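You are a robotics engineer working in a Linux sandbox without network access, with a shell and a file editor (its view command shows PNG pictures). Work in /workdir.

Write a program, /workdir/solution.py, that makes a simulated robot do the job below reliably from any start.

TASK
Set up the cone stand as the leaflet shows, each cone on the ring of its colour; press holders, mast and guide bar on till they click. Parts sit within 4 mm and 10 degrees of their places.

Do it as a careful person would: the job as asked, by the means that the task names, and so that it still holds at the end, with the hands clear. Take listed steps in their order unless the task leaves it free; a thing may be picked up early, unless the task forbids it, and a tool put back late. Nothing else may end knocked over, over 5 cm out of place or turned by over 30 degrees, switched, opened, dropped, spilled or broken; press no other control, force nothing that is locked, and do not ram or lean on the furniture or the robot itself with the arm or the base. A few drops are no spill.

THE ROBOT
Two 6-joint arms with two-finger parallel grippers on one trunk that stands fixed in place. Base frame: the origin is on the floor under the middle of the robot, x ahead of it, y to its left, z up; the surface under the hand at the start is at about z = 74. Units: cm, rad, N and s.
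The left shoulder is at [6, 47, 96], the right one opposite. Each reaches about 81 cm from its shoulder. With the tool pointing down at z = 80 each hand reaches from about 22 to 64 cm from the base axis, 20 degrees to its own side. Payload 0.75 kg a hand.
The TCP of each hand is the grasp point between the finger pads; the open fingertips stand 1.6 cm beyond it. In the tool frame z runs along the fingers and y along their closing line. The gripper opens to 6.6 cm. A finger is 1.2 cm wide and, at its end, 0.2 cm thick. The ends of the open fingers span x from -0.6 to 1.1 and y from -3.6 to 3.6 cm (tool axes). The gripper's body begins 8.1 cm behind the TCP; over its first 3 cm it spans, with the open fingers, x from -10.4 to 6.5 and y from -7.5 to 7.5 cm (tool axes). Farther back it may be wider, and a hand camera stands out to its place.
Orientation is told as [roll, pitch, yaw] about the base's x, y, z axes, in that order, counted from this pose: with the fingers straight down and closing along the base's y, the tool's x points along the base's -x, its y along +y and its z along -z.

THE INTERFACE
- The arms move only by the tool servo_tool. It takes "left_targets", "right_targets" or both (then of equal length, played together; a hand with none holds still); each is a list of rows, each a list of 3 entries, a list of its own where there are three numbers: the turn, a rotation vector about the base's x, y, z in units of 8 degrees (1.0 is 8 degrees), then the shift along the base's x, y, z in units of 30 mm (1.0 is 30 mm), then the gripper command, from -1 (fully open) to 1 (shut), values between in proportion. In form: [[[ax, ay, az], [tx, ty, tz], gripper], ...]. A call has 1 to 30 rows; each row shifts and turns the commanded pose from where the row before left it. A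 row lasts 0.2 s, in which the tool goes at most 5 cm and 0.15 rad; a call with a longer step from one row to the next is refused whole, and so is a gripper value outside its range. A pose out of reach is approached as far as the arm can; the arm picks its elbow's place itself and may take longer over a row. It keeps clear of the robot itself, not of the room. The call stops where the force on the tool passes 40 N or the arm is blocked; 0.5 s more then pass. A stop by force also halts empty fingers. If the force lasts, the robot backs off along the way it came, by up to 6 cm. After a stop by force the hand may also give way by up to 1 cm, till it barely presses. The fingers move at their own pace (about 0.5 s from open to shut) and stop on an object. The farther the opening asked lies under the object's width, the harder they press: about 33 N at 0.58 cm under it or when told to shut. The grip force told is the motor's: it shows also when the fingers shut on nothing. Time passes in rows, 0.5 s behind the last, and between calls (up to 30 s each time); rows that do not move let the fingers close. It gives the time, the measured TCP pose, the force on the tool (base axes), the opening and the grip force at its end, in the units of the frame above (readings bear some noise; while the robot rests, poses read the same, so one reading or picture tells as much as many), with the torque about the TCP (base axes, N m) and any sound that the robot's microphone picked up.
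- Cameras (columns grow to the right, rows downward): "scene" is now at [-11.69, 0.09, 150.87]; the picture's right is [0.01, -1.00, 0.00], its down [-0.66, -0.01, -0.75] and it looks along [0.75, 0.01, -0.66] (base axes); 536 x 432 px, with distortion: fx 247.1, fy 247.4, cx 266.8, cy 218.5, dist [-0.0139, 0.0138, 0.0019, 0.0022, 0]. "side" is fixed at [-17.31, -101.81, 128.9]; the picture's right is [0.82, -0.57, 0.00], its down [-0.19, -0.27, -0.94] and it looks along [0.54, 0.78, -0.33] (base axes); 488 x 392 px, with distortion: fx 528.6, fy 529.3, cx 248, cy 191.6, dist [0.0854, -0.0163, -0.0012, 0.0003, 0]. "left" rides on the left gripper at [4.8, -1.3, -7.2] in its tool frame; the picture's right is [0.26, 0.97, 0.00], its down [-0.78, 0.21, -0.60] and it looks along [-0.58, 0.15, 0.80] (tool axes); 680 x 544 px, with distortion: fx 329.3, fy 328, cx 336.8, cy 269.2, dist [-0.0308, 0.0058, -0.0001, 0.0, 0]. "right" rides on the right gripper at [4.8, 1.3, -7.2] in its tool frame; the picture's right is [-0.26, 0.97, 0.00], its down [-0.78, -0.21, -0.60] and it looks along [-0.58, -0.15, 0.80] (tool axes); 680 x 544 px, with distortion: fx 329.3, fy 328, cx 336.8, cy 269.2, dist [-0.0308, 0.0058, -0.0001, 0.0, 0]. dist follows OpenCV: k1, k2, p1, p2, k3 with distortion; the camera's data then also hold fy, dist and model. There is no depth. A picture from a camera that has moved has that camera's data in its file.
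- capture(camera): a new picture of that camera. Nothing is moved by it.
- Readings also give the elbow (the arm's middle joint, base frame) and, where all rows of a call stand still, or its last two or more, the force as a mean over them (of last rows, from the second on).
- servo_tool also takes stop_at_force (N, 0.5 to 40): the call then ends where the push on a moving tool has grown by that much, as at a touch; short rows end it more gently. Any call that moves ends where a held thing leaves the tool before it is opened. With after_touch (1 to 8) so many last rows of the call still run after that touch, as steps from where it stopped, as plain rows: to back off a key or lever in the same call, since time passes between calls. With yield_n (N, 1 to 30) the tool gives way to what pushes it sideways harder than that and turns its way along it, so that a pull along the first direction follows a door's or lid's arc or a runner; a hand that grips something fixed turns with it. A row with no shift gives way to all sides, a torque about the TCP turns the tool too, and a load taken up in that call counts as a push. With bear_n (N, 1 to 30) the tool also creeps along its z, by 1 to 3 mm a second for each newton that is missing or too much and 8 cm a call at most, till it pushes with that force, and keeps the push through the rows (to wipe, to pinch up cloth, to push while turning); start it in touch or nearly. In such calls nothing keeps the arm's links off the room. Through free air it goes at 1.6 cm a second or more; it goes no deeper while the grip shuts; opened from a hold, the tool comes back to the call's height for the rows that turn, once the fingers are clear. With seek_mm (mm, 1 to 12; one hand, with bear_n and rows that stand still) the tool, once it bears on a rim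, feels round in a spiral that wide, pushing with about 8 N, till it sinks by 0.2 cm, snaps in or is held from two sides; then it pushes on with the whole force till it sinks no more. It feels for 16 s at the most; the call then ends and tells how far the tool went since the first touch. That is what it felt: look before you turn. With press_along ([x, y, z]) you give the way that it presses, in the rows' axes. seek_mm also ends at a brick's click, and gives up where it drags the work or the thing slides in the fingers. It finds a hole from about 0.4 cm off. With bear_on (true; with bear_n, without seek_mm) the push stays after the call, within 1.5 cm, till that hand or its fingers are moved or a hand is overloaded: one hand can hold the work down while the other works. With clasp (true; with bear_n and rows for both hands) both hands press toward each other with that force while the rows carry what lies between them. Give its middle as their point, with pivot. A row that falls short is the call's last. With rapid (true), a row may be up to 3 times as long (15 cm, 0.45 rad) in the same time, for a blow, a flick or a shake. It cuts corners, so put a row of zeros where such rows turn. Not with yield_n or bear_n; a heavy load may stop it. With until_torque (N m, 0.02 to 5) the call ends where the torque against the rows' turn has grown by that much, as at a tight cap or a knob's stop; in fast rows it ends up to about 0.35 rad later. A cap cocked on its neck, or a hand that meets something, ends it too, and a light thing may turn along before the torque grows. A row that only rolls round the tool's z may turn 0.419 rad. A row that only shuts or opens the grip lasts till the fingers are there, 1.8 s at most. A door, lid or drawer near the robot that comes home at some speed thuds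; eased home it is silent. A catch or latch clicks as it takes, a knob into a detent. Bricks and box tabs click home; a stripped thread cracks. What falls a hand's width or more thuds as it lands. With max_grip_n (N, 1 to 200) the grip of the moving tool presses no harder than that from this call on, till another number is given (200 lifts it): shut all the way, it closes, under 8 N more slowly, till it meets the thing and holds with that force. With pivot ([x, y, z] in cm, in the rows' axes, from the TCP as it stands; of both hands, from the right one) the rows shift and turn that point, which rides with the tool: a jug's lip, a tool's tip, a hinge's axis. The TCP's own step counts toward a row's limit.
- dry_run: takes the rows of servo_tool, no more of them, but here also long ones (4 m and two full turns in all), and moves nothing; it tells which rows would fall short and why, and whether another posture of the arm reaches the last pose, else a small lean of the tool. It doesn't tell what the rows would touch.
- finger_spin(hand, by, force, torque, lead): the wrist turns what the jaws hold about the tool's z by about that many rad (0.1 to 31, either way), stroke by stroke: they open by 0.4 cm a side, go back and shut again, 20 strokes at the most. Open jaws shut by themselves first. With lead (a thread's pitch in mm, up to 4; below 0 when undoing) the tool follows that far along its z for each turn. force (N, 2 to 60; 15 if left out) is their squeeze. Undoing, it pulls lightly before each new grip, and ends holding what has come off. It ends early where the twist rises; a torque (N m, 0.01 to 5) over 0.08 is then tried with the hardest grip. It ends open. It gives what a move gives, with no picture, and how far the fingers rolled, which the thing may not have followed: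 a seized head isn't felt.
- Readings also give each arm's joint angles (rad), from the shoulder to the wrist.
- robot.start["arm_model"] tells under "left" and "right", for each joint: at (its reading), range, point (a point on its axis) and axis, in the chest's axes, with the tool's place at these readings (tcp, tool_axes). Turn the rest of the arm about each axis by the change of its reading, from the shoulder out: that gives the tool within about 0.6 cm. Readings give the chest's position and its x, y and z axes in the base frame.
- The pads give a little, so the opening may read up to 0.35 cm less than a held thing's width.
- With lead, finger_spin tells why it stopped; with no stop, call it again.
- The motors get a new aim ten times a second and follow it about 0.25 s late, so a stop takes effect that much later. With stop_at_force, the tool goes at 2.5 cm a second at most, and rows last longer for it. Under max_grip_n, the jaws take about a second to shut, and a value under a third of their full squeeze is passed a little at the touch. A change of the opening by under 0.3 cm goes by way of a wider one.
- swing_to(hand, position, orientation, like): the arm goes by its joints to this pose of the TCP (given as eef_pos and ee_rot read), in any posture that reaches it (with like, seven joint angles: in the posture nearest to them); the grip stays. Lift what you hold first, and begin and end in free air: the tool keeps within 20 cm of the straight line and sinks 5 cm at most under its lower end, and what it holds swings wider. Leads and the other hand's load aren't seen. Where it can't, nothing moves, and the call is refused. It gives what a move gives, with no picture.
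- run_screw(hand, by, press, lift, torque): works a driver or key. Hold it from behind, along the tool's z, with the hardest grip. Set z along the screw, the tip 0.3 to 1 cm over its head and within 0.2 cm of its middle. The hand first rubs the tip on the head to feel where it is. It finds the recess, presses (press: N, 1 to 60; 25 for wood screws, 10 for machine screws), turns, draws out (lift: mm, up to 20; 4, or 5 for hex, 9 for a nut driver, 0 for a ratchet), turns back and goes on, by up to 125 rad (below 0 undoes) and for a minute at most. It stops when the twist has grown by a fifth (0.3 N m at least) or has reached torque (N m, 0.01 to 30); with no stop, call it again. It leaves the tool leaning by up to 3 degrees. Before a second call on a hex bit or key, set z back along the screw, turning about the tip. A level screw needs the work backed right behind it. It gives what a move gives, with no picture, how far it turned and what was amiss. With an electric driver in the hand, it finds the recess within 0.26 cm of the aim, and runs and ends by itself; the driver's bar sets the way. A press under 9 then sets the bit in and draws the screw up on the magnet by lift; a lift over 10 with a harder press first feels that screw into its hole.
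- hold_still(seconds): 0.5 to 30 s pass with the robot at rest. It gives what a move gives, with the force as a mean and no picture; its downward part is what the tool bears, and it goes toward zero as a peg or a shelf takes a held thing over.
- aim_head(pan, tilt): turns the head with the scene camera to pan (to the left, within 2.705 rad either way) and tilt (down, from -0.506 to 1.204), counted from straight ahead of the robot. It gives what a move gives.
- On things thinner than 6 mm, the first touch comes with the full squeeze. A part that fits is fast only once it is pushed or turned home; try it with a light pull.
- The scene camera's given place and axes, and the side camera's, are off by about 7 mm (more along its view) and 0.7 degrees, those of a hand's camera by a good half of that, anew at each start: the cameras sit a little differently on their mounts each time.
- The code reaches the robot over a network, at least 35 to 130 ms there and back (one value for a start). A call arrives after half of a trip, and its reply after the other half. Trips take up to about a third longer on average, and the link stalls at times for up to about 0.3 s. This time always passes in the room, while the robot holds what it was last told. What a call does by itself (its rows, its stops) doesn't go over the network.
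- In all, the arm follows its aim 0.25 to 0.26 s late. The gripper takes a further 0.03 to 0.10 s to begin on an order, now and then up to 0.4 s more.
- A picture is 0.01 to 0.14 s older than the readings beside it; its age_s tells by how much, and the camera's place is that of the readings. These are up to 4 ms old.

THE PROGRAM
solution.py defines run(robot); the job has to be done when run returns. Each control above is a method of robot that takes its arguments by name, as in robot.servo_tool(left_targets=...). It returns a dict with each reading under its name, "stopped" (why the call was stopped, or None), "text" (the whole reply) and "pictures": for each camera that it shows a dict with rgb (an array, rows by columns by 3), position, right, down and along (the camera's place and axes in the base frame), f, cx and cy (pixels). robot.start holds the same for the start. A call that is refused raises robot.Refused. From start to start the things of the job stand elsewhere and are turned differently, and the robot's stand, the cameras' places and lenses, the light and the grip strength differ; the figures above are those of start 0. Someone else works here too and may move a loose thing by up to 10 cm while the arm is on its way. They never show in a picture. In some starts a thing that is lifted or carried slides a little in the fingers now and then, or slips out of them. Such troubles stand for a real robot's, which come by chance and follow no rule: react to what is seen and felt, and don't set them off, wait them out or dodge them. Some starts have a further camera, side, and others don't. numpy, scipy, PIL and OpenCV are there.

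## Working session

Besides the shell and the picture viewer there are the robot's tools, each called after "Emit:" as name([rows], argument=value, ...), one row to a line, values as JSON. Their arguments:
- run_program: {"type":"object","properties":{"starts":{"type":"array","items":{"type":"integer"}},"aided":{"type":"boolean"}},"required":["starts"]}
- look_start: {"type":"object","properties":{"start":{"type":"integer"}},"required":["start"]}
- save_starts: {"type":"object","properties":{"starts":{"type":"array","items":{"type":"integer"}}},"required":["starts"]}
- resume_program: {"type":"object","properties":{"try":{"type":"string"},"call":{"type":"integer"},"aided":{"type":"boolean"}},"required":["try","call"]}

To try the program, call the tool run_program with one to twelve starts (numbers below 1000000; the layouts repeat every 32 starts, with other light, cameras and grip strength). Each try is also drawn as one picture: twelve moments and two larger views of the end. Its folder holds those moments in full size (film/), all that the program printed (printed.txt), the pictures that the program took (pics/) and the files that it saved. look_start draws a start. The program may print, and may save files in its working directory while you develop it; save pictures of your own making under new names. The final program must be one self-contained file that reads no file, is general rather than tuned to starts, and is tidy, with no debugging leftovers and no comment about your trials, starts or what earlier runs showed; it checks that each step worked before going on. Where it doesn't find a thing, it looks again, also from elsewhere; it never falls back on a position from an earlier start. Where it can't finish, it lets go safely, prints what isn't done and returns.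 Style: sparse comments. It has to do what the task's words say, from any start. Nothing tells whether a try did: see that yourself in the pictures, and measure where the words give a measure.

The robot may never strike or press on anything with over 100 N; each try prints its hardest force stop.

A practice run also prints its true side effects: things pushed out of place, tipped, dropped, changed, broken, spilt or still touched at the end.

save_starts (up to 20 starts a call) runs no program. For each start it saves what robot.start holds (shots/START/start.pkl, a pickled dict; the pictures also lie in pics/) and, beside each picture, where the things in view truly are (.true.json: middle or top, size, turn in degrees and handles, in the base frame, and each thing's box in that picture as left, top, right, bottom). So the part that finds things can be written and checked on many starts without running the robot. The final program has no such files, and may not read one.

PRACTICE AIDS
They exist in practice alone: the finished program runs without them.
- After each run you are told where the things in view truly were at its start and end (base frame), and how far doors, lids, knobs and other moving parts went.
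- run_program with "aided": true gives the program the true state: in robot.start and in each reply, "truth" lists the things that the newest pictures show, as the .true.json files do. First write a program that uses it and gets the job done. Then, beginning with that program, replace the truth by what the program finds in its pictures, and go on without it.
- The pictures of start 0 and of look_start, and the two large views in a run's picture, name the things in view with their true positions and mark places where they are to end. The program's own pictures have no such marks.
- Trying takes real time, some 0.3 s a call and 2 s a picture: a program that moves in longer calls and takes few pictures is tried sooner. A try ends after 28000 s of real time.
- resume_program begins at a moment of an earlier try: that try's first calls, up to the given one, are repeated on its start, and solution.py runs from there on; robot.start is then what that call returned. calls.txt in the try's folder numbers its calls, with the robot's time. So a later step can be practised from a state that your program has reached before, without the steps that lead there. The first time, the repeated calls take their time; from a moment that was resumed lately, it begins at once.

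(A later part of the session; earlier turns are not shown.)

```bash
cd /workdir && cat src/i_job.py
```

```text
# ---------------------------------------------------------------- the job

PATIENCE = 7
HOVER = 0.9


class Job(Rig):
    def __init__(self, robot):
        super().__init__(robot)
        for cone, y in zip(self.cones, PIN_Y.values()):
            cone.seat = pose([0, y, 0.28])
        self.mast.seat, self.bar.seat = pose([0, 0, 0.2]), pose([0, 0, 0.2 + MAST_LENGTH - TIP_LENGTH])
        self.stages = [self.holders, self.cones, [self.mast], [self.bar]]
        self.current, self.offered, self.offers = None, set(), 0

    def seat(self, part):
        return self.errors.frame() @ part.seat

    def offset(self, part):
        return part.T[:3, 3] - self.seat(part)[:3, 3]

    def askew(self, part):
        return part.kind.differ(part.T[:3, :3], self.seat(part)[:3, :3])

    def raised(self, part, height, aside=(0, 0)):
        """The tool's pose that has the part so far above its seat."""
        return shifted(self.seat(part), np.r_[aside, height]) @ inv(part.local)

    def clicked(self):
        """Whether the part last offered has snapped home and not popped off again."""
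        sounds = re.findall("snap|click|pop", " ".join(self.left.heard))
        return bool(sounds) and sounds[-1] != "pop"

    def wishes(self, arm, part):
        return rate_seats(self.room, arm, part, self.seat(part)).max(1)

    def choose_holder(self):
        """Pairs the loose holders with the free pins, and gives the one that is easiest to fit."""
        holders = [h for h in self.holders if not h.fitted]
        seats = [pose(y * EY) for y in PIN_Y.values() if not any(h.fitted and h.seat[1, 3] == y for h in self.holders)]
        scores = np.full((len(holders), len(seats)), -10.0)
        for arm in self.arms:
            here = np.array([rate_picks(self.room, arm, h).max(1) for h in holders])
            there = np.array([rate_seats(self.room, arm, holders[0], self.errors.frame() @ s).max(1) for s in seats])
            scores = np.maximum(scores, (here[:, None] + there).max(2))
        scores -= [[np.linalg.norm(h.middle - apply(self.errors.frame(), s[:3, 3])) / 100 for s in seats] for h in holders]
        i, j = max(zip(*linear_sum_assignment(scores, maximize=True)), key=lambda pair: scores[pair])
        holders[i].seat = seats[j]
        return holders[i]

    def choose_cone(self):
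        """The cone that the others, once fitted, would hamper most."""
        cones = [c for c in self.cones if not c.fitted]

        def hampered(cone):
            others = [(c.kind.solids, self.seat(c)) for c in cones if c is not cone]
            here, scores = np.array([rate_picks(self.room, arm, cone).max(1) for arm in self.arms]), []
            for more in ([], others):
                there = np.array([rate_seats(self.room, arm, cone, self.seat(cone), more).max(1) for arm in self.arms])
                scores.append(max((here + there).max(), here.max() + there.max() - 2.5, -1))
            return 1.05 * scores[0] - scores[1] - 0.02 * abs(cone.seat[1, 3])

        return max(cones, key=hampered)

    def choose_grip(self, part):
        """The arm and grip that get a part to its seat: at once, by way of the other hand, or with a stop between."""
        kind, options = part.kind, []
        there = {arm: self.wishes(arm, part) for arm in self.arms}
        here = {arm: rate_picks(self.room, arm, part) for arm in self.arms}
        for arm in self.arms:
            here[arm] += 0.2 * min(part.mishaps, 4) * self.room.random.normal(size=here[arm].shape)
            for scores in (here[arm] + there[arm][:, None], here[arm] - 10):
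                options += [(scores[g, k], arm, g, k) for g, k in best_first(scores, 1)]
        for arm in self.arms if kind is not HOLDER_KIND else ():
            for g, in best_first(np.where(kind.firm, here[arm].max(1), -np.inf), 48):
                k = here[arm][g].argmax()
                if here[arm][g, k] + there[arm.other].max() - 2 > max(option[0] for option in options) + 0.2:
                    plan = plan_handover(self.room, arm, part, kind.turns[k] @ kind.grips[g], there[arm.other])
                    if plan:
                        options.append((here[arm][g, k] + there[arm.other][plan[2]] - 2, arm, g, k))
        if not options:
            return None
        score, arm, g, k = max(options, key=lambda option: option[0])
        return score, arm, kind.turns[k] @ kind.grips[g]

    def take(self, arm, part, grip):
        """Grips a part, lying or held out, after a look from close by. False if it has to be planned anew."""
        kind, planned = part.kind, part.T @ grip
        giver = part.bearer if part.bearer in self.arms else None
        arm.opening = kind.wide
        self.travel(arm, arm.solve(backed(planned, BACK)))
        view = self.look(arm, part)
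        if view.found.get(part) is False and part.mishaps < 3:
            if giver:
                raise Trouble(f"{part.name} wasn't seen in the other hand")
            part.mishaps += 1
            self.lose(part)
        if self.room.unsure:
            self.identify(view, arm)
        if not part.known:
            return False
        goal = part.T @ grip
        miss = np.linalg.norm(between(planned, goal).reshape(2, 3), axis=1)
        way = arm.solve(np.array([backed(goal, d) for d in (0, 2, 4.5)]))
        if self.room.clearance(arm, way, arm.gap, self.room.obstacles([part])).min() < -0.4 \
                or (miss > ([2.5, 20 * DEG] if giver else [1.2, 10 * DEG])).any():
            return False
        self.slide(arm, backed(goal, 4.5), backed(goal, 1.2))
        self.slide(arm, goal, pace=0.6, free=kind.is_firm(grip))
        if arm.settle(goal, 0.3, 2) > 1.0:
            raise Trouble(f"the hand didn't get to {part.name}")
        arm.grip(0)
        if arm.gap < 0.25:
            arm.grip(kind.wide)
            if not giver:
                self.lose(part)
            raise Trouble(f"the hand missed {part.name}")
        part.put(part.T, arm)
        part.local[1, 3] -= apply(part.local, apply(grip, PINCH))[1]
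        part.blur(0.25, 3)
        arm.load, self.offers = part, 0
        if giver:
            giver.load = None
            giver.grip(kind.wide)
            self.slide(giver, backed(giver.tool(), 5))
        else:
            self.slide(arm, shifted(arm.tool(), (kind.entry + 2 if part in self.offered else 4.5) * EZ))
        self.offered.discard(part)
        self.check(arm, True)
        return True

    def pick(self, part):
        """Takes a part, or else a neighbour that is in the way of the fingers."""
        choice = self.choose_grip(part)
        if choice:
            _, arm, grip = choice
            self.park(arm.other)
            return self.take(arm, part, grip)
        near = [p for p in self.parts if p.loose and p is not part and distances([(p.kind.solids, p.T)], part.middle, 20) < 9]
        for other in sorted(near, key=lambda p: np.linalg.norm(p.middle - part.middle)):
            for arm in self.arms:
                for g, k in best_first(rate_picks(self.room, arm, other), 1):
                    self.park(arm.other)
                    return self.take(arm, other, other.kind.turns[k] @ other.kind.grips[g])
        self.lose(part)
        raise Trouble(f"no grip on {part.name}")

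    def release(self, arm, part, T, bearer=None):
        arm.send([arm.q] * 2)
        arm.grip(max(part.kind.narrow, min(arm.gap + 1.5, OPEN)))
        arm.load = None
        part.put(T, bearer)
        self.slide(arm, backed(arm.tool(), 4.5), pace=0.8)

    def set_down(self, arm, part):
        """Puts a part down in a free place, if possible one from which it can go straight to its seat."""
        there = {a: self.wishes(a, part) for a in self.arms} if part is self.current else {arm: np.zeros(1)}
        held, taker = part.local, max(there, key=lambda a: there[a].max() + (a is arm))
        for lean in (0, 0.25, 0.5, 0.9):
            rests = plan_rests(self.room, arm, part, taker, lean)
            if rests:
                break
        else:
            raise Trouble(f"no place to put {part.name} down")

        def worth(T):
            part.put(T)
            return max((rate_picks(self.room, a, part) + there[a][:, None]).max() for a in there)

        T = max(rests, key=worth)
        part.mishaps += 1
        part.bearer, part.local = arm, held
        self.park(arm.other)
        self.travel(arm, arm.solve(shifted(T @ inv(held), 4 * EZ)))
        self.look(arm)
        self.slide(arm, shifted(T @ inv(part.local), 0.8 * EZ))
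        self.slide(arm, shifted(T @ inv(part.local), -0.25 * EZ), pace=0.4, free=False)
        part.blur(0.3, 3)
        self.release(arm, part, T)

    def hand_over(self, giver, part):
        """Passes a part to the other hand so that it can be fitted from there. False if there is no such way."""
        kind, taker = part.kind, giver.other
        if kind is HOLDER_KIND or not kind.is_firm(inv(part.local)):
            return False
        self.park(taker)
        plan = plan_handover(self.room, giver, part, inv(part.local), self.wishes(taker, part))
        if plan is None and np.isfinite(self.wishes(giver, part)).any():
            plan = plan_handover(self.room, giver, part, inv(part.local), np.where(kind.firm, kind.likings, -np.inf))
        if plan is None:
            return False
        _, q, g, k = plan
        self.travel(giver, q)
        self.look(giver)
        if not self.take(taker, part, kind.turns[k] @ kind.grips[g]):
            raise Trouble(f"{part.name} wasn't where the other hand expected it")
        return True

    def watch(self, arm, part, aslant):
        """Brings the free hand's camera before the place where the part meets its seat."""
        B, mouth = self.errors.frame(), self.seat(part)[:3, 3] + part.kind.entry * EZ
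        points = mouth + np.concatenate([ring(0.7, z, n=4) for z in (-0.5, 1, 2.5)])
        if part is self.bar:
            along = (1, 1.2 * arm.side, -0.75) if aslant else (1, 0, -0.4)
        else:
            along = (1, 0.5 * arm.side, -1.3) if aslant else (1, 0, -0.4)
            rings = sorted(PIN_Y.values(), key=lambda y: abs(y - part.seat[1, 3]))[:2]
            points = np.r_[points, apply(B, np.concatenate([ring(3.4, 0, y, 6) for y in rings]))]
        lowered = arm.other.solve(self.raised(part, 0))
        self.travel(arm, self.viewpoint(arm, points, 17, along, 3, lowered))

    def aligned(self, arm, part):
        """Looks at the held part and its seat. False unless both were seen."""
        view = self.look(arm)
        if part is not self.bar:
            return bool(view.base and view.found.get(part))
        seen = self.measure(self.mast, view, arm, [(0.12, 0.1), (0.5, 0.1)], 0.68)
        part.seat[:2, 3] = apply(self.mast.local, MAST_LENGTH * EZ)[:2]
        return bool(seen and view.found.get(part))

    def lower(self, arm, part, aside):
        """Lowers the part into the mouth of its seat by the shoulder alone, so that no other joint's play spoils the aim."""
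        for left in range(6, -1, -1):
            miss, J = self.offset(part) - np.r_[aside, part.kind.entry], arm.jacobian(part.T[:3, 3])[:3, :3]
            rise = J[:, 1] / J[2, 1]
            if not left or np.linalg.norm(miss - miss[2] * rise) < (0.14 if part.kind.round else 0.09):
                break
            step = np.linalg.solve(J, HOVER * rise - miss)
            self.check(arm, arm.follow([arm.q + np.r_[step * (np.abs(step) > JITTER[:3] / 2), 0, 0, 0]]))
        goal = arm.q - (miss[2] + 0.8) / J[2, 1] * np.eye(6)[1]
        self.check(arm, arm.follow(stretch(arm.q, goal, 0.3 * DEG)[1:], free=False))
        for force in (4, 8):
            if not self.clicked() and self.offset(part)[2] > part.kind.entry - 0.55:
                self.check(arm, arm.push(arm.q, force, part.T[:3, 3]))

    def enter(self, arm, part):
        """Brings the part over its seat and into the mouth of it. Gives the arm whose camera watches."""
        kind, eye = part.kind, arm
        if part is self.bar:
            self.settle_in(self.mast)
        self.travel(arm, arm.solve(self.raised(part, kind.entry + 2)))
        for attempt, aside in enumerate(((0, 0), (0, 0), (0, 0), (0.25, 0), (-0.25, 0), (0, 0.2), (0, -0.2))):
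            seen = self.aligned(arm, part) and kind.round and part.mishaps + attempt < 2
            for aslant in (True, False):
                if not (seen and kind.round):
                    eye = arm.other
                    self.watch(eye, part, aslant)
                    seen = self.aligned(eye, part) or seen
            if self.base_lost:
                raise Trouble("the base isn't where it was")
            if not seen and part.mishaps < 2:
                raise Trouble(f"{part.name} wasn't seen over its seat")
            if self.askew(part) > 20 * DEG:
                raise Trouble(f"{part.name} has turned in the hand")
            self.offered.add(part)
            self.base_touched = True
            self.slide(arm, self.raised(part, kind.entry + HOVER + 0.1, aside), pace=0.6)
            if not kind.round:
                self.aligned(eye, part)
            self.lower(arm, part, aside)
            self.errors.doubt_base(0.15, 0.4)
            if self.clicked():
                return eye
            self.aligned(eye, part)
            miss = self.offset(part)
            if miss[2] < kind.entry - 0.4 and np.hypot(*miss[:2]) < 0.7 and self.askew(part) < 12 * DEG:
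                return eye
            self.slide(arm, shifted(arm.tool(), (kind.entry + 1.6 - miss[2]) * EZ), pace=0.6, free=False)
        raise Trouble(f"{part.name} didn't find its seat")

    def straightened(self, arm, part, height):
        """The tool's pose that has an entered part so far above its seat, as nearly straight as the arm can reach."""
        aside = self.offset(part)[:2] * (not part.kind.round)
        way = between(part.T, shifted(self.seat(part), np.r_[aside, height]))
        tools = [nudge(part.T, np.r_[way[:3], share * way[3:]]) @ inv(part.local) for share in (1, 0.7, 0.4, 0)]
        return next((T for T in tools if arm.ease(arm.solve(T)) > -0.2), tools[-1])

    def resists(self, arm, part):
        """Whether a part that is all the way home stays there under a light pull."""
        height = self.offset(part)[2]
        if abs(height) > 0.17:
            return False
        self.check(arm, arm.push(arm.q, -5, part.T[:3, 3]))
        return self.offset(part)[2] < height + 0.15

    def press(self, arm, part, eye):
        """Pushes straight down, harder each time, till the part is home. True if it is fast there."""
        kind = part.kind
        self.slide(arm, self.straightened(arm, part, min(0.3 * kind.clicks, self.offset(part)[2])), pace=0.45, free=False)
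        for force in (4, 8, 13, 19, 26) if kind.clicks else (3, 7):
            if self.clicked() or (not kind.clicks and self.offset(part)[2] < 0.15):
                break
            if force > 10:
                arm.send([arm.q] * 2)
                if self.aligned(eye, part) and force > 15 and self.resists(arm, part):
                    return True
            if self.offset(part)[2] < -0.7 or self.askew(part) > 12 * DEG:
                break
            self.check(arm, arm.push(arm.solve(self.straightened(arm, part, 0)), force, part.T[:3, 3]))
        return self.clicked()

    def insert(self, arm, part):
        kind = part.kind
        self.park(arm.other)
        arm.heard.clear()
        try:
            eye = self.enter(arm, part)
            fast = self.clicked() or self.press(arm, part, eye)
        except Trouble:
            fast = kind.clicks and self.clicked()
            if not fast:
                raise
        self.errors.doubt_base(*((0.5, 1.2) if kind.clicks else (0.2, 0.5)))
        if kind.clicks and not fast:
            part.blur(0.5, 4)
            raise Trouble(f"{part.name} didn't click")
        part.fitted = kind.clicks
        arm.heard.clear()
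        self.release(arm, part, self.seat(part), self.errors)
        self.settle_in(part)
        if not (kind.clicks or self.inspect(part, arm)):
            raise Trouble(f"{part.name} doesn't sit right")

    def settle_in(self, part):
        part.put(self.seat(part), self.errors)
        part.cov = None
        part.blur(0.1, 0.7)

    def inspect(self, part, arm=None):
        """Looks at a seat. A part found there counts as loose unless it sits right and, if it should, has clicked."""
        part.fitted = False
        seat, fast = self.seat(part), self.clicked() or not part.kind.clicks
        self.left.heard.clear()
        for attempt in range(0 if arm else 1, 3):
            self.settle_in(part)
            if attempt:
                arm = self.right if (seat[1, 3] < 0) == (attempt == 1) else self.left
                self.park(arm.other)
                view = self.view(arm, apply(seat, part.kind.shell[::2, :3]), 14 + part.kind.length / 2, (1, 0.3 * arm.side, -0.5), part)
            else:
                view = self.look(arm, part)
            miss = self.offset(part)
            if view.found[part] and fast and np.hypot(*miss[:2]) < 0.55 and miss[2] < 0.4 and angle(part.T[:3, 2], EZ) < 7 * DEG:
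                self.settle_in(part)
                part.fitted = True
                return True
            if view.found[part] and attempt:
                part.put(part.T)
                return False
        self.offered.discard(part)
        self.lose(part)
        return False

    def deliver(self, arm, part):
        """Does the next thing with a held part."""
        self.look(arm)
        self.offers += 1
        if part is not self.current or self.offers > 3:
            return self.set_down(arm, part)
        turn = best_turn(self.room, arm, part, self.seat(part)) if part.kind.is_steady(inv(part.local)) else None
        if turn is not None:
            part.seat = part.seat @ turn
            self.insert(arm, part)
        elif not self.hand_over(arm, part):
            self.set_down(arm, part)

    def withdraw(self, arm):
        """Gets a hand out of a tight place after a step has failed."""
        if arm.load and arm.gap < 0.25:
            self.lose(arm.load)
        part, T = arm.load, arm.tool()
        grip, shell = (inv(part.local), part.kind.shell) if part else (None, None)
        if self.room.clearance(arm, arm.q[None], arm.gap, self.room.bodies([part]), grip, shell)[0] > 1:
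            return
        if not part and arm.gap < 3:
            arm.grip(3)
        for way in [backed(T, 6)] * (part is None) + [shifted(T, height * EZ) for height in (6, 4, 3, 2.3, 1.7)]:
            if arm.ease(arm.solve(way)) > -0.25:
                arm.follow(arm.line(way, 0.8), free=False)
                return

    def review(self):
        """Checks that the cones are still on; their place is all that holds them."""
        scene = self.overview()
        for cone in self.cones:
            if filled(scene, cone.pieces, cone.T, self.around(cone)) < 0.6:
                self.inspect(cone)
        for arm in self.arms:
            self.park(arm)
        return all(cone.fitted for cone in self.cones)

    def step(self):
        """Does the next thing that is due. True when all is done."""
        stage = next((stage for stage in self.stages if not all(p.fitted for p in stage)), None)
        holding = [arm for arm in self.arms if arm.load]
        gone = [part for part in self.offered if not part.known]
        if self.room.board is None or self.base_lost:
            self.find_base()
        elif holding:
            self.deliver(holding[0], holding[0].load)
        elif gone:
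            self.inspect(gone[0])
        elif stage is None:
            return self.review()
        elif self.room.unsure or not all(part.known for part in stage):
            self.search(stage)
        else:
            self.current = self.choose_holder() if stage is self.holders else self.choose_cone() if stage is self.cones else stage[0]
            self.pick(self.current)
        return False

    def work(self):
        for arm in self.arms:
            self.calibrate(arm)
        failures = 0
        for _ in range(110):
            count = sum(part.fitted for part in self.parts)
            try:
                if self.step():
                    return
                failures *= sum(part.fitted for part in self.parts) <= count
            except Exception as trouble:
                print("Trouble:", trouble)
                failures += 1
                if self.current:
                    self.current.mishaps += 1
                for arm in self.arms:
                    self.withdraw(arm)
                if failures > PATIENCE:
                    return

    def finish(self):
        """Puts down what is still held and takes the hands away."""
        self.current = None
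        for arm in self.arms:
            for _ in range(3):
                try:
                    if arm.load:
                        self.set_down(arm, arm.load)
                    self.park(arm)
                    break
                except Exception as trouble:
                    print("Trouble:", trouble)
                    self.withdraw(arm)


def run(robot):
    job = Job(robot)
    try:
        job.work()
    finally:
        job.finish()
    undone = [part.name for part in job.parts if not part.fitted]
    print("Not fitted: " + ", ".join(undone) if undone else "The cone stand is set up.")
```

```bash
cd /workdir && cat src/h_job.py src/e_space.py src/f_plan.py
```

```text
# ---------------------------------------------------------------- seeing and moving

class Rig:
    """Both arms with their cameras, and what they know of the room."""

    def __init__(self, robot):
        self.robot, self.errors = robot, Errors()
        self.left, self.right = self.arms = [Arm(robot, name, self.errors) for name in ("left", "right")]
        self.left.other, self.right.other, self.right.heard = self.right, self.left, self.left.heard
        self.holders = [Part("a holder", HOLDER_KIND, HOLDER, "dark") for _ in COLOURS]
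        self.cones = [Part(f"the {colour} cone", CONE_KIND, cone_model(colour), colour) for colour in COLOURS]
        self.mast, self.bar = Part("the mast", MAST_KIND, MAST, "steel"), Part("the guide bar", BAR_KIND, BAR, "dark")
        self.parts = self.holders + self.cones + [self.mast, self.bar]
        self.room = Room(self.errors, self.parts)
        self.head_error, self.head_gain = pose(), 1.0
        self.base_touched = self.base_lost = False

    def lose(self, part):
        for arm in self.arms:
            if arm.load is part:
                arm.load = None
        part.forget()
        self.room.unsure = True

    def hiders(self, arm, parts):
        return [(p.pieces, p.T) for p in parts if p.known] + [(a.cover(), a.tool()) for a in self.arms if a is not arm]

    def around(self, part, arm=None):
        """The models that may hide some of a part from that arm's camera."""
        return self.hiders(arm, [p for p in self.parts if p is not part]) + [(BASE + BASE_BODY, self.errors.frame())]

    def stand(self):
        """The base and what is fitted to it, as one model."""
        return BASE + [piece.moved(p.local, 0.15) for p in self.holders + self.cones if p.fitted
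                       for piece in p.pieces if piece.look != "grey"]

    def unseen(self, view, arm, look):
        """Masks what is no table, or shows something known that might be taken for a part of that look."""
        mask = view.blank()
        alike = [p for p in BASE if p.look in (look, "any", "darker")] + BASE_BODY * (look in ("steel", "odd"))
        things = [(alike, self.errors.frame()), (LEAFLET, self.room.leaflet), (PLATFORM, self.head_error)]
        for pieces, T in things + [(p.pieces, p.T) for p in self.parts if p.known]:
            view.paint(mask, pieces, T)
        for a in self.arms:
            for centre, radius in list(zip(*self.room.standing(a)))[-7 if a is arm else 0:]:
                if view.depth(centre) > radius:
                    at, size = view.project(centre).clip(-9e3, 9e3), (radius + 1) * view.K[0, 0] / view.depth(centre)
                    cv2.circle(mask, at.astype(int).tolist(), int(size), 1, -1)
        pixels = np.stack(np.meshgrid(np.arange(0, view.width, 4), np.arange(0, view.height, 4)), -1)
        x, y, _ = apply(inv(self.room.board), view.at_height(pixels, TABLE_Z)).T
        beside = ((x < -19.3) | (x > 60) | (np.abs(y) > 67)).astype(np.uint8).reshape(pixels.shape[:2])
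        beside = cv2.resize(beside, None, fx=4, fy=4)[:view.height, :view.width]
        return grown(mask, 0.3 * view.K[0, 0] / (view.eye[2] - BOARD_Z) + 1.5) | view.blocked | beside

    def shift_room(self, D):
        """Keeps the room in step with a better idea of where the untouched base stands."""
        self.room.board, self.room.leaflet, self.head_error = D @ self.room.board, D @ self.room.leaflet, D @ self.head_error
        for part in self.parts:
            if part.loose:
                part.put(D @ part.T)

    def sight_base(self, arm, view):
        """Learns from the base in a hand's picture. None if too little of it should show."""
        B, model = self.errors.frame(), self.stand()
        others = self.hiders(arm, [p for p in self.parts if not (p.fitted and p.kind.round)])
        X = outline(view, model, B, others)[0]
        if len(X) < 60:
            return None
        cov = moved_cov(self.errors.base_cov(arm), B[:3, :3] @ X.mean(0))
        reach = np.clip(3 * np.sqrt(np.trace(cov[:3, :3])) * view.K[0, 0] / view.depth(apply(B, X.mean(0))), 6, 75)
        for reach in (reach, 50) if reach < 30 else (reach,):
            start = best_shift(view, model, B, others, reach) if reach > 8 else B
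            steps = (20, 14, 9, 5, 3, 2, 2) if reach > 20 else (7, 4, 2, 2)
            fit = fit_model(view, model, start, spread(2, 4), others, steps, B)
            if fit.support > 0.55 and fit.count > 45:
                doubt = 2 * np.linalg.inv(fit.info) + moved_cov(np.linalg.inv(spread(0.025, 0.12)), -B[:3, :3] @ X.mean(0))
                learnt = self.errors.learn(arm, fit.T, doubt)
                if not learnt and fit.support > 0.7 and fit.count > 100:
                    self.base_touched = True
                    self.errors.doubt_base(1.5, 5)
                    self.errors.moved_far(arm)
                    learnt = self.errors.learn(arm, fit.T, doubt)
                if not self.base_touched:
                    self.shift_room(self.errors.frame() @ inv(B))
                view.T = arm.tool() @ arm.mount
                return learnt
        self.base_lost = self.base_lost or (len(X) > 250 and fit.support < 0.35)
        return False

    def in_socket(self, T):
        return np.linalg.norm(apply(inv(self.errors.frame()), T[:3, 3])) < SOCKET_HEIGHT + 0.4

    def measure(self, part, view, arm, doubts, needed=0.45):
        """Fits a part, allowing for ever more doubt (cm, degrees). None if too little of it should show."""
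        T, others = part.T, self.around(part, arm)
        pieces = UPRIGHT_MAST if part is self.mast and T[2, 2] > 0.9 else part.pieces
        X = outline(view, pieces, T, others)[0]
        if len(X) < 25:
            return None
        lever, best = X.mean(0), Fit(T, None)

        def refit(start, shift, twist):
            axes, cov = np.kron(np.eye(2), start[:3, :3]), part.cov + moved_cov(np.linalg.inv(spread(shift, twist)), -lever)
            reach = 2 * np.sqrt(np.trace(moved_cov(cov, lever)[:3, :3])) * view.K[0, 0] / view.depth(apply(T, lever))
            fit = search_model(view, pieces, start, np.linalg.inv(axes @ cov @ axes.T), others, np.clip(reach, 4, 60))
            plain = fit.count > 100 and fit.support > 0.8
            return fit if plain or (fit.count >= 18 and filled(view, pieces, fit.T, others) > 0.4) else Fit(start, None)

        def better(fit, least):
            return fit if fit.support > max(best.support + 0.08, least) else best

        for shift, twist in doubts:
            if best.support < 0.7:
                best = better(refit(T, shift, twist), 0)
        if part is self.bar or (part is self.mast and part.bearer not in (arm, self.errors)):
            axis = EZ if part is self.mast else EY
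            worth, marks = lengthwise(view, pieces, best.T, others, axis)
            for start in () if marks > 0.85 and best.support > 0.7 else likely_slides(view, pieces, T, others, axis):
                fit = refit(start, 0.3, 3)
                more, marks = lengthwise(view, pieces, fit.T, others, axis)
                if more > worth + 12 and marks > 0.6 and fit.support > 0.65:
                    best, worth = fit, more
        if best.support < 0.6 and part.bearer in self.arms:
            pinch = part.bearer.tool() @ pose(PINCH)
            for swing in (8, -8, 17, -17, 27, -27, 38, -38):
                if best.support < 0.8:
                    best = better(refit(pinch @ pose(R=about(1, swing * DEG)) @ inv(pinch) @ T, 0.6, 6), 0.65)
        moved = part.loose and not part.kind.round and np.linalg.norm(apply(best.T, lever) - apply(T, lever)) > 1.5
        if best.support < needed or moved:
            if part.loose and len(X) > 40 and filled(view, pieces, T, others) < 0.2:
                self.lose(part)
            return False
        if part is self.bar and hub_shown(view, best.T, others) < 0.8:
            fit = refit(best.T @ UPSIDE_DOWN, 0.3, 8)
            if hub_shown(view, fit.T, others) > hub_shown(view, best.T, others) + 0.2 and fit.support > best.support - 0.05:
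                best = fit
        twist = foot_turn(view, best.T, others) if part is self.mast and not self.in_socket(best.T) else 0
        if abs(twist) > 3 * DEG:
            fit = refit(best.T @ pose(R=about(2, twist)), 0.3, 1.5)
            best = fit if fit.support > best.support - 0.1 else best
        axes = np.kron(np.eye(2), best.T[:3, :3])
        part.put(best.T, part.bearer)
        part.cov, part.viewer = axes.T @ np.linalg.inv(best.info) @ axes, arm
        return True

    def look(self, arm, *wanted):
        """Takes a hand's picture and learns from it; its found tells which parts were about where expected."""
        view = arm.capture()
        view.base, view.found = self.sight_base(arm, view), {}
        for part in self.parts:
            if part.known and part.bearer is arm:
                view.found[part] = self.measure(part, view, arm, [(0.05, 0.7), (0.3, 4), (0.8, 12)])
            elif part.known and part.bearer is arm.other and part.viewer is arm:
                view.found[part] = self.measure(part, view, arm, [(0.08, 0.3), (0.3, 2), (0.9, 10)])
            elif part.known and (part in wanted or part.bearer is arm.other):
                view.found[part] = self.measure(part, view, arm, [(0.3, 2), (0.9, 10)])
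            elif part.loose and view.depth(part.middle) < 35:
                view.found[part] = self.measure(part, view, arm, [(0.25 if view.base else 0.5, 1.5)])
        return view

    def check(self, arm, went):
        if arm.load and arm.gap < 0.25:
            part = arm.load
            self.lose(part)
            raise Trouble(f"{part.name} slipped out of the hand")
        if not went:
            raise Trouble(f"the {arm.name} arm was stopped: {arm.stopped or 'out of reach'}")

    def travel(self, arm, goal, tries=2):
        if arm.ease(goal) < -0.3:
            raise Trouble(f"the {arm.name} arm can't reach")
        for margin in (2.0, 1.3, 0.7):
            chain = self.room.route(arm, goal, margin)
            if chain is not None:
                break
        else:
            raise Trouble(f"no free way for the {arm.name} arm")
        path = []
        for a, b in zip(chain, chain[1:]):
            count = int(np.abs((b - a) * [1.5, 1.5, 1.2, 0.8, 0.8, 0.6]).max() / (0.07 if arm.load else 0.1)) + 3
            ramp = np.cumsum(np.minimum(np.minimum(np.arange(count), np.arange(count)[::-1]) + 1, 3))
            path += list(a + (b - a) * (ramp / ramp[-1])[:, None])
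        went = arm.follow(path)
        if np.abs(chain[-1] - chain[0]).max() > 0.12:
            self.errors.moved_far(arm)
            if arm.load:
                arm.load.viewer = None
        if not (went or arm.stopped) and tries:
            return self.travel(arm, goal, tries - 1)
        self.check(arm, went)

    def slide(self, arm, *goals, pace=1.2, free=True):
        """Goes along straight lines through the poses."""
        path = np.concatenate([arm.line(b, pace, a) for a, b in zip((None,) + goals, goals)])
        if arm.ease(path).min() < min(arm.ease(arm.q), -0.25) - 0.05 or np.abs(np.diff(path, axis=0)).max(initial=0) > 0.5:
            raise Trouble(f"the {arm.name} arm can't reach")
        self.check(arm, arm.follow(path, free))
        if free and np.linalg.norm(between(arm.tool(), goals[-1])[:3]) > 1.8:
            raise Trouble(f"the {arm.name} hand was held up")

    def park(self, arm):
        if np.abs(arm.q - PARKED).max() > 0.1:
            arm.opening = 0 if arm.load else OPEN
            self.travel(arm, PARKED)

    def viewpoint(self, arm, points, distance, along, insist=1.0, later=None):
        arm.opening = 0 if arm.load else OPEN
        q = plan_view(self.room, arm, points, distance, np.array(along, float), insist, later)
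        if q is None:
            raise Trouble(f"no place for the {arm.name} camera")
        return q

    def view(self, arm, points, distance, along, *wanted):
        self.travel(arm, self.viewpoint(arm, points, distance, along))
        return self.look(arm, *wanted)

    def calibrate(self, arm):
        """Finds how the hand's camera truly sits, trying again before another background if need be."""
        pic = self.robot.start.get("pictures", {}).get(arm.name)
        for waist in (0.3, 0, 0.6, None):
            view = View(pic or self.robot.capture(camera=arm.name)["pictures"][arm.name])
            arm.mount, support = find_mount(view, arm.told, arm.gap)
            if support > 0.6 or waist is None:
                break
            pic = None
            self.travel(arm, PARKED + [waist, 0, 0, 0, 0, 0])

    def overview(self, tilt=0.88):
        """The head camera's picture, with the arms out of the way."""
        for arm in self.arms[::-1]:
            self.park(arm)
        self.robot.aim_head(pan=0, tilt=tilt)
        view = View(self.robot.capture(camera="scene")["pictures"]["scene"], self.head_gain)
        view.T = self.head_error @ view.read
        return view

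    def find_base(self):
        """Finds the base anywhere, and at first the board and the leaflet too; then both hands look at it."""
        for tilt in (0.88, 0.7, 1.05):
            view = self.overview(tilt)
            B = guess_base(view)
            if B is not None:
                break
        else:
            raise Trouble("the base wasn't found")
        B = fit_model(view, BASE, B, spread((1, 1, 0.05), (0.1, 0.1, 3)), (), (3, 2, 2)).T
        self.errors.place_base(B, 1.5, 1.5)
        if self.room.board is None:
            board = find_board(view, B)
            self.head_gain = colour_gain(view, board)
            self.room.leaflet, self.room.board = find_leaflet(view.regained(self.head_gain), board), board
        else:
            self.base_touched = True
        self.base_lost, seen = False, 0
        for arm in self.arms:
            self.park(arm.other)
            for middle, distance, along in ((-9, 30, (0.3, 0.2 * arm.side, -1)), (-7, 19, (0.5, arm.side, -0.75))):
                points = np.concatenate([ring(3, 0, arm.side * middle + y, 5) for y in both(0.15 * distance)])
                view = self.view(arm, apply(self.errors.frame(), points), distance, along)
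                seen += bool(view.base)
                if distance > 25:
                    arm.gain = colour_gain(view, self.room.board)
                    self.identify(view.regained(arm.gain), arm)
        if seen < 2:
            self.base_lost = True
            raise Trouble("the hands didn't see the base")

    def identify(self, view, arm):
        """Finds, in a hand's picture, the missing parts that it shows whole."""
        glimpsed = view.blank()
        for group in [[cone] for cone in self.cones] + [self.holders, [self.bar], [self.mast]]:
            missing = [part for part in group if not part.known]
            if not missing:
                continue
            part = missing[0]
            unseen = self.unseen(view, arm, part.look) | grown(glimpsed, 4)
            for fit in find_part(view, self.room, part, self.around(part, arm), unseen, len(missing)):
< truncated lines 280-335 >
...ax()
    for solids, T in bodies:
        middles, halves = apply(T, [s.middle for s in solids]), np.array([s.half for s in solids]) @ np.abs(T[:3, :3]).T
        least, most = (middles - halves).min(0) - 0.5, (middles + halves).max(0) + 0.5
        if (least > high).any() or (most < low).any():
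            continue
        near = np.flatnonzero(flat[:, 2] - reach < most[2])
        near = near[(np.maximum(least - flat[near], flat[near] - most).max(1) < reach[near])]
        if len(near):
            local = apply(inv(T), flat[near])
            out[near] = np.minimum(out[near], np.min([s.distance(local) for s in solids], 0))
    return out.reshape(P.shape[:-1])


def apart(A, radii, B, others):
    """Least gap between each set of balls in A (sets, balls, 3) and the balls B."""
    flat = A.reshape(-1, 3)
    squares = (flat ** 2).sum(1)[:, None] - 2 * flat @ B.T + (B ** 2).sum(1)
    return ((np.sqrt(np.maximum(squares, 0)) - others).min(1).reshape(A.shape[:-1]) - radii).min(-1)


def stretch(a, b, step):
    return np.linspace(a, b, int(np.abs(b - a).max() / step) + 2)


class Room:
    """What stands where, and ways through it."""

    def __init__(self, errors, parts):
        self.errors, self.parts = errors, parts
        self.board = self.leaflet = None
        self.unsure = True
        self.random = np.random.default_rng(0)

    def obstacles(self, without=()):
        """What stands on the table and the board."""
        if self.board is None:
            return [([Solid((55, 150), both(60), (0, 101))], pose())]
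        fixed = [(RESTS, self.board), (LEAFLET_SOLIDS, self.leaflet), (BASE_SOLIDS, self.errors.frame())]
        return fixed + [(p.kind.solids, p.T) for p in self.parts if p.known and p not in without]

    def bodies(self, without=(), wary=False):
        """Everything solid; if wary, also the space in which a missing part may be."""
        furniture = [] if self.board is None else [([BOARD_SOLID], self.board), (WALL, self.board)]
        return [(TABLE, pose()), (TRUNK, pose())] + furniture + self.obstacles(without) + [UNKNOWN] * bool(wary and self.unsure)

    def ground(self, P):
        """Height of the table, the board or the base under points."""
        over = lambda T, solid: (np.abs(apply(inv(T), P)[..., :2]) < solid.half[:2]).all(-1)
        return np.select([over(self.errors.frame(), BASE_SOLIDS[0]), over(self.board, BOARD_SOLID)], [BASE_Z, BOARD_Z], TABLE_Z)

    def clearance(self, arm, q, gap, bodies, grip=None, shell=None, other=None):
        """Room (cm, FAR at most) round the arm at each row of q; other is the other arm's balls."""
        P, radii = arm.balls(q, gap, grip, shell)
        room = (distances(bodies, P, radii + FAR) - radii).min(1)
        return room if other is None else np.minimum(room, apart(P, radii, *other))

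    def standing(self, arm, q=None):
        P, radii = arm.balls((arm.q if q is None else q)[None], arm.gap)
        return P[0], radii

    def route(self, arm, goal, margin):
        """Joint waypoints to goal that keep the margin, except where the two ends have less."""
        load, other, ends = arm.load, self.standing(arm.other), np.array([arm.q, goal])
        grip, shell = (inv(load.local), load.kind.shell) if load else (None, None)
        bodies = self.bodies([load], self.clearance(arm, ends, arm.span, [UNKNOWN], grip, shell).min() > 0)
        room = lambda q: self.clearance(arm, q, arm.span, bodies, grip, shell, other)
        marks = lambda q: arm.balls(q, arm.gap, grip, shell)[0][:, ::6]
        end_room, end_marks = room(ends), marks(ends)

        def free(q):
            away = np.linalg.norm(marks(q)[:, None] - end_marks, axis=-1).min(-1)
            return room(q) >= np.minimum((end_room - 0.3 + 0.2 * away).min(1), margin)

        exits = arm.solve(np.concatenate([shifted(backed(arm.tool(ends), d * back), d * np.array(way)) for d in (4, 9, 15)
                                          for back, way in ((1, (0, 0, 0)), (0, EZ), (0.7, 0.7 * EZ), (0, (-0.8, 0, 0.6)))]))
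        nodes, blocked, open_ways = ends, [], set()
        for width in (0, 0.15, 0.3, 0.5, 0.8):
            if width:
                share = self.random.uniform(-0.1, 1.1, (160, 1)).clip(0, 1)
                q = ends[0] + share * (ends[1] - ends[0]) + width * self.random.normal(size=(160, 6)) * [0.6, 1, 1, 1, 1, 1]
                q = np.r_[exits, q] if len(nodes) == 2 else q
                q = q[(arm.ease(q) > 0) & (q[:, 2] > LOWEST[2] + 0.1 * margin)]
                nodes = np.r_[nodes, q[free(q)][:55]] if len(q) else nodes
            spots = np.c_[marks(nodes).reshape(len(nodes), -1) / 3, 6 * nodes]
            cost = np.linalg.norm(spots[:, None] - spots, axis=-1) + 3
            for _ in range(60):
                for a, b in blocked:
                    cost[a, b] = cost[b, a] = np.inf
                before = dijkstra(cost, indices=1, return_predecessors=True)[1]
                if before[0] < 0:
                    break
                chain = [0]
                while chain[-1] != 1:
                    chain.append(before[chain[-1]])
                for a, b in zip(chain, chain[1:]):
                    if (a, b) not in open_ways and not free(stretch(nodes[a], nodes[b], 0.025)).all():
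                        blocked.append((a, b))
                        break
                    open_ways.add((a, b))
                else:
                    return nodes[chain]
        return None


# ---------------------------------------------------------------- choosing grips and viewpoints

BACK = 7.0
PARKED = np.array([0.0, -0.35, 1.75, 0.0, 1.5, 0.0])


def backed(T, d):
    return T @ pose(-d * EZ)


def best_first(scores, count):
    """Indices of the highest finite scores."""
    order = np.argsort(-scores, axis=None)[:count]
    return [np.unravel_index(i, scores.shape) for i in order if np.isfinite(scores.flat[i])]


def rate_stops(room, arm, tools, gap, bodies, lift, back=BACK, slack=0.0):
    """Scores tool poses that the open hand comes to, or leaves, along its fingers; it must also reach lift higher."""
    shape, tools = tools.shape[:-2], tools.reshape(-1, 4, 4)
    stops = arm.solve(np.array([backed(tools, k * back) for k in (0, 0.3, 0.65, 1)] + [shifted(tools, lift * EZ)]))
    ease = arm.ease(stops).min(0) + slack
    good = np.flatnonzero((ease > 0) & (np.abs(stops - stops[0]).max((0, 2)) < 0.7))
    clear = np.full(len(tools), 1.0)
    for q, wanted in zip(stops, (0, 0.1, 0.25, 0.4)):
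        if len(good):
            clear[good] = np.minimum(clear[good], room.clearance(arm, q[good], gap, bodies) - wanted + 1.5 * slack)
            good = good[clear[good] > 0]
    scores = np.full(len(tools), -np.inf)
    scores[good] = np.sqrt(ease[good]) + 2 * np.sqrt(clear[good]) - 0.1 * np.abs(stops[0, good, 3])
    return scores.reshape(shape)


def rate_picks(room, arm, part):
    """Scores, by grip and turn, for taking a part from where it lies."""
    kind = part.kind
    tools = part.T @ kind.turns @ (kind.grips @ pose(-0.4 * ~kind.firm[:, None] * EZ))[:, None]
    scores = rate_stops(room, arm, tools, kind.wide, room.bodies(), 4.5)
    if scores.max() < 0.7:
        scores = rate_stops(room, arm, tools, kind.wide, room.bodies(), 4.5, slack=0.2) - 2
    return scores + kind.likings[:, None] / 2


def rate_seats(room, arm, part, seat, more=()):
    """Scores, by grip and turn, for lowering a part into a seat and letting go of it."""
    kind = part.kind
    bodies = room.bodies([part]) + [(kind.solids, seat), *more]
    scores = rate_stops(room, arm, seat @ kind.turns @ kind.grips[:, None], kind.narrow, bodies, kind.entry + 2.2, 4.5)
    return scores + np.where(kind.steady, kind.likings / 2, -np.inf)[:, None]


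def best_turn(room, arm, part, seat):
    """The turn in which the part, as it is held now, goes best into the seat; None if in none."""
    kind = part.kind
    tools = seat @ kind.turns @ inv(part.local)
    for slack in (0, 0.2):
        scores = rate_stops(room, arm, tools, kind.narrow, room.bodies([part]), kind.entry + 2.2, 4.5, slack)
        if np.isfinite(scores).any():
            return kind.turns[scores.argmax()]
    return None


def plan_handover(room, giver, part, held, wishes):
    """Where to hold a part out and how the other hand takes it: (score, giver's joints, grip, turn), or None.

    held is the giver's grip, wishes are scores for the taker's grips."""
    kind, taker = part.kind, giver.other
    turns = np.arange(0, len(kind.turns), 1 + kind.round)
    pairs = np.array([(g, t) for g, in best_first(wishes, 600 // len(turns)) for t in turns]).reshape(-1, 2)
    if not len(pairs):
        return None
    grips = kind.turns[pairs[:, 1]] @ kind.grips[pairs[:, 0]]
    mine, theirs = (hand_balls(arm.side, kind.wide) for arm in (giver, taker))
    gaps = np.min([apart(apply(backed(grips, d), theirs[:, :3]), theirs[:, 3] + theirs[:, 4],
                         apply(held, mine[:, :3]), mine[:, 3] + mine[:, 4]) for d in (0, 3)], 0)
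    own = np.min([distances([(kind.solids, pose())], apply(backed(grips, d), theirs[:, :3]), 9) - theirs[:, 3] - theirs[:, 4]
                  for d in (0, 3)], (0, 2))
    worth = np.where((gaps > 0.5) & (own > 0.1), wishes[pairs[:, 0]] + np.minimum(gaps, 2.5) / 2, -np.inf)
    chosen = [i for i, in best_first(worth, 60)]
    if not chosen:
        return None
    pairs, grips, worth = pairs[chosen], grips[chosen], worth[chosen]

    base = room.errors.frame()[:3, 3]
    spots = np.c_[room.random.uniform(max(base[0] - 21, 27), base[0] - 3, 2500), room.random.uniform(-14, 14, 2500),
                  room.random.uniform(90, 106, 2500)]
    R = Rotation.from_quat(room.random.normal(size=(2500, 4))).as_matrix()
    stations = pose(spots - R @ kind.middle, R)
    q = giver.solve(stations @ held)
    ease = np.minimum(giver.ease(q), giver.ease(giver.solve(backed(stations @ held, 5))))
    stations, q, ease, spots = (a[ease > 0.3] for a in (stations, q, ease, spots))
    if not len(q):
        return None
    bodies = room.bodies([part])
    clear = room.clearance(giver, q, kind.wide, bodies, held, kind.shell)
    tools = stations[:, None] @ grips
    taking = np.minimum(taker.ease(taker.solve(tools)), taker.ease(taker.solve(backed(tools, BACK))))
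    eyes = (backed(tools, BACK) @ taker.mount)[..., :3, 3]
    sights = unit(tools[..., :3, 3] - eyes)
    behind = eyes[..., 0] + sights[..., 0] * (eyes[..., 2] - BOARD_Z) / np.maximum(-sights[..., 2], 0.01) - base[0]
    before_wood = soft(-sights[..., 2], 0.2, 0.6) * soft(np.abs(behind + 7), 17, 10)
    scores = worth + taking + 0.8 * before_wood + (ease - spots[:, 2] / 20 + 4.5 - 0.15 * np.abs(q[:, 3]))[:, None]
    for s, g in best_first(np.where((taking > 0.3) & (clear > 2.2)[:, None], scores, -np.inf), 40):
        there = room.standing(giver, q[s])
        stops = taker.solve(np.array([backed(tools[s, g], d) for d in (0, 3, BACK)]))
        arms = apart(*(a[:, -11:] if a.ndim > 1 else a[-11:] for a in taker.balls(stops, kind.wide)), *there)
        if np.ptp(stops, axis=0).max() < 0.7 and arms.min() > 1.5 \
                and room.clearance(taker, stops, kind.wide, bodies).min() > 2:
            return scores[s, g], q[s], pairs[g, 0], pairs[g, 1]
    return None


def plan_rests(room, arm, part, taker, lean):
    """Poses, best first, in which the held part can be put down in a free place, within the taker's reach."""
    kind, count = part.kind, 6000
    rests = np.array([R for R, _ in kind.rests if abs(R[2, 2]) > 0.99 or abs(R[2, 2]) < 0.3])
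    upright = rests[:, 2, 2] > 0.99
    spin = room.random.integers(2, size=count) * np.pi if kind is BAR_KIND else room.random.uniform(0, 2 * np.pi, count)
    odds = np.where(upright, 1 / max(upright.sum(), 1), 0.5 / len(rests))
    R = rests[room.random.choice(len(rests), count, p=odds / odds.sum())] @ about(2, spin)
    R = Rotation.from_rotvec(lean * unit(room.random.normal(size=(count, 3)))).as_matrix() @ R
    T = pose(apply(room.board, room.random.uniform([-14, -42, 0], [14, 42, 0], (count, 3))) - R @ kind.middle, R)
    P = apply(T, np.concatenate([piece.points[::2] for piece in part.pieces]))
    T[:, 2, 3] += room.ground(P[:, 0]) - P[..., 2].min(1)
    T = T[arm.ease(arm.solve(T @ inv(part.local))) > 0.1][:700]
    if not len(T):
        return []
    P = apply(T, kind.shell[:, :3])
    level = np.ptp([room.ground(P + d) for d in ring(1.5, n=4)], axis=(0, 2)) == 0
    free = distances(room.obstacles([part]), P, 5).min(1)
    scores = rate_stops(room, arm, T @ inv(part.local), kind.narrow, room.bodies([part]), 4, 4.5)
    far = np.maximum(np.linalg.norm(P.mean(1) - taker.shoulder, axis=1) - 58, 0)
    scores = np.where(level & (free > 2), scores + free / 3 + 2 * T[:, 2, 2] - far / 4, -np.inf)
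    return [T[i] for i, in best_first(scores, 14)]


def plan_view(room, arm, points, distance, along, insist=1.0, later=None):
    """Joints from which the hand camera sees the points, from about that far and along about that direction.

    later are joints that the other arm will go to meanwhile."""
    target, eye = points.mean(0), arm.mount[:3, 3]
    sight = arm.mount[:3, :3] @ unit(np.array([0, -0.3, 1]))
    heading, tilt, roll, scale = (a.ravel() for a in np.meshgrid(
        np.arange(0, 360, 15), np.arange(0, 91, 15), (0, 60, -60, 120, -120, 180), (0.85, 1, 1.25, 1.6)))
    R = about(2, heading * DEG) @ about(1, np.pi - tilt * DEG) @ about(2, roll * DEG)
    tools = pose(target - (R @ (eye + (distance * scale)[:, None] * sight)[..., None])[..., 0], R)
    q = arm.solve(tools)
    scores = np.minimum(arm.ease(q), 0.6) + 2 * insist * (R @ sight) @ unit(along) - 2 * np.abs(np.log(scale))
    scores = np.where(arm.ease(q) > 0.1, scores - 0.08 * np.abs(q - arm.q).sum(1), -np.inf)
    chosen = [i for i, in best_first(scores, 500)]
    if not chosen:
        return None
    tools, q, scores = tools[chosen], q[chosen], scores[chosen]
    other = room.standing(arm.other)
    clear = np.minimum(room.clearance(arm, q, arm.span, room.bodies(wary=later is None), other=other),
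                       room.clearance(arm, q, arm.span, [], other=room.standing(arm.other, later)))
    if clear.max() < 1.5:
        return None
    tools, q, scores = (a[clear >= min(clear.max(), 2.2)] for a in (tools, q, scores))
    local, eyes = apply(inv(tools), points), apply(tools, [eye])
    C = apply(inv(arm.mount), local)
    seen = (np.abs(C[..., :2]) < C[..., 2:] * [0.9, 0.7]).all(-1)
    for piece in finger_model(arm.span)[1]:
        seen &= ~piece.hides(eye, local.reshape(-1, 3), 0.2).reshape(seen.shape)
    rays = points[:, None] + unit(eyes - points)[:, :, None] * np.r_[1.8:8:1.0, 8.5:0.8 * distance:1.5][:, None]
    seen &= distances(room.bodies(), rays, 0.5).min(-1) > 0.05
    seen &= apart(rays.reshape(seen.size, -1, 3), 0, other[0], other[1] - 0.3).reshape(seen.shape) > 0
    return q[np.argmax(scores + 5 * seen.mean(1))]
```

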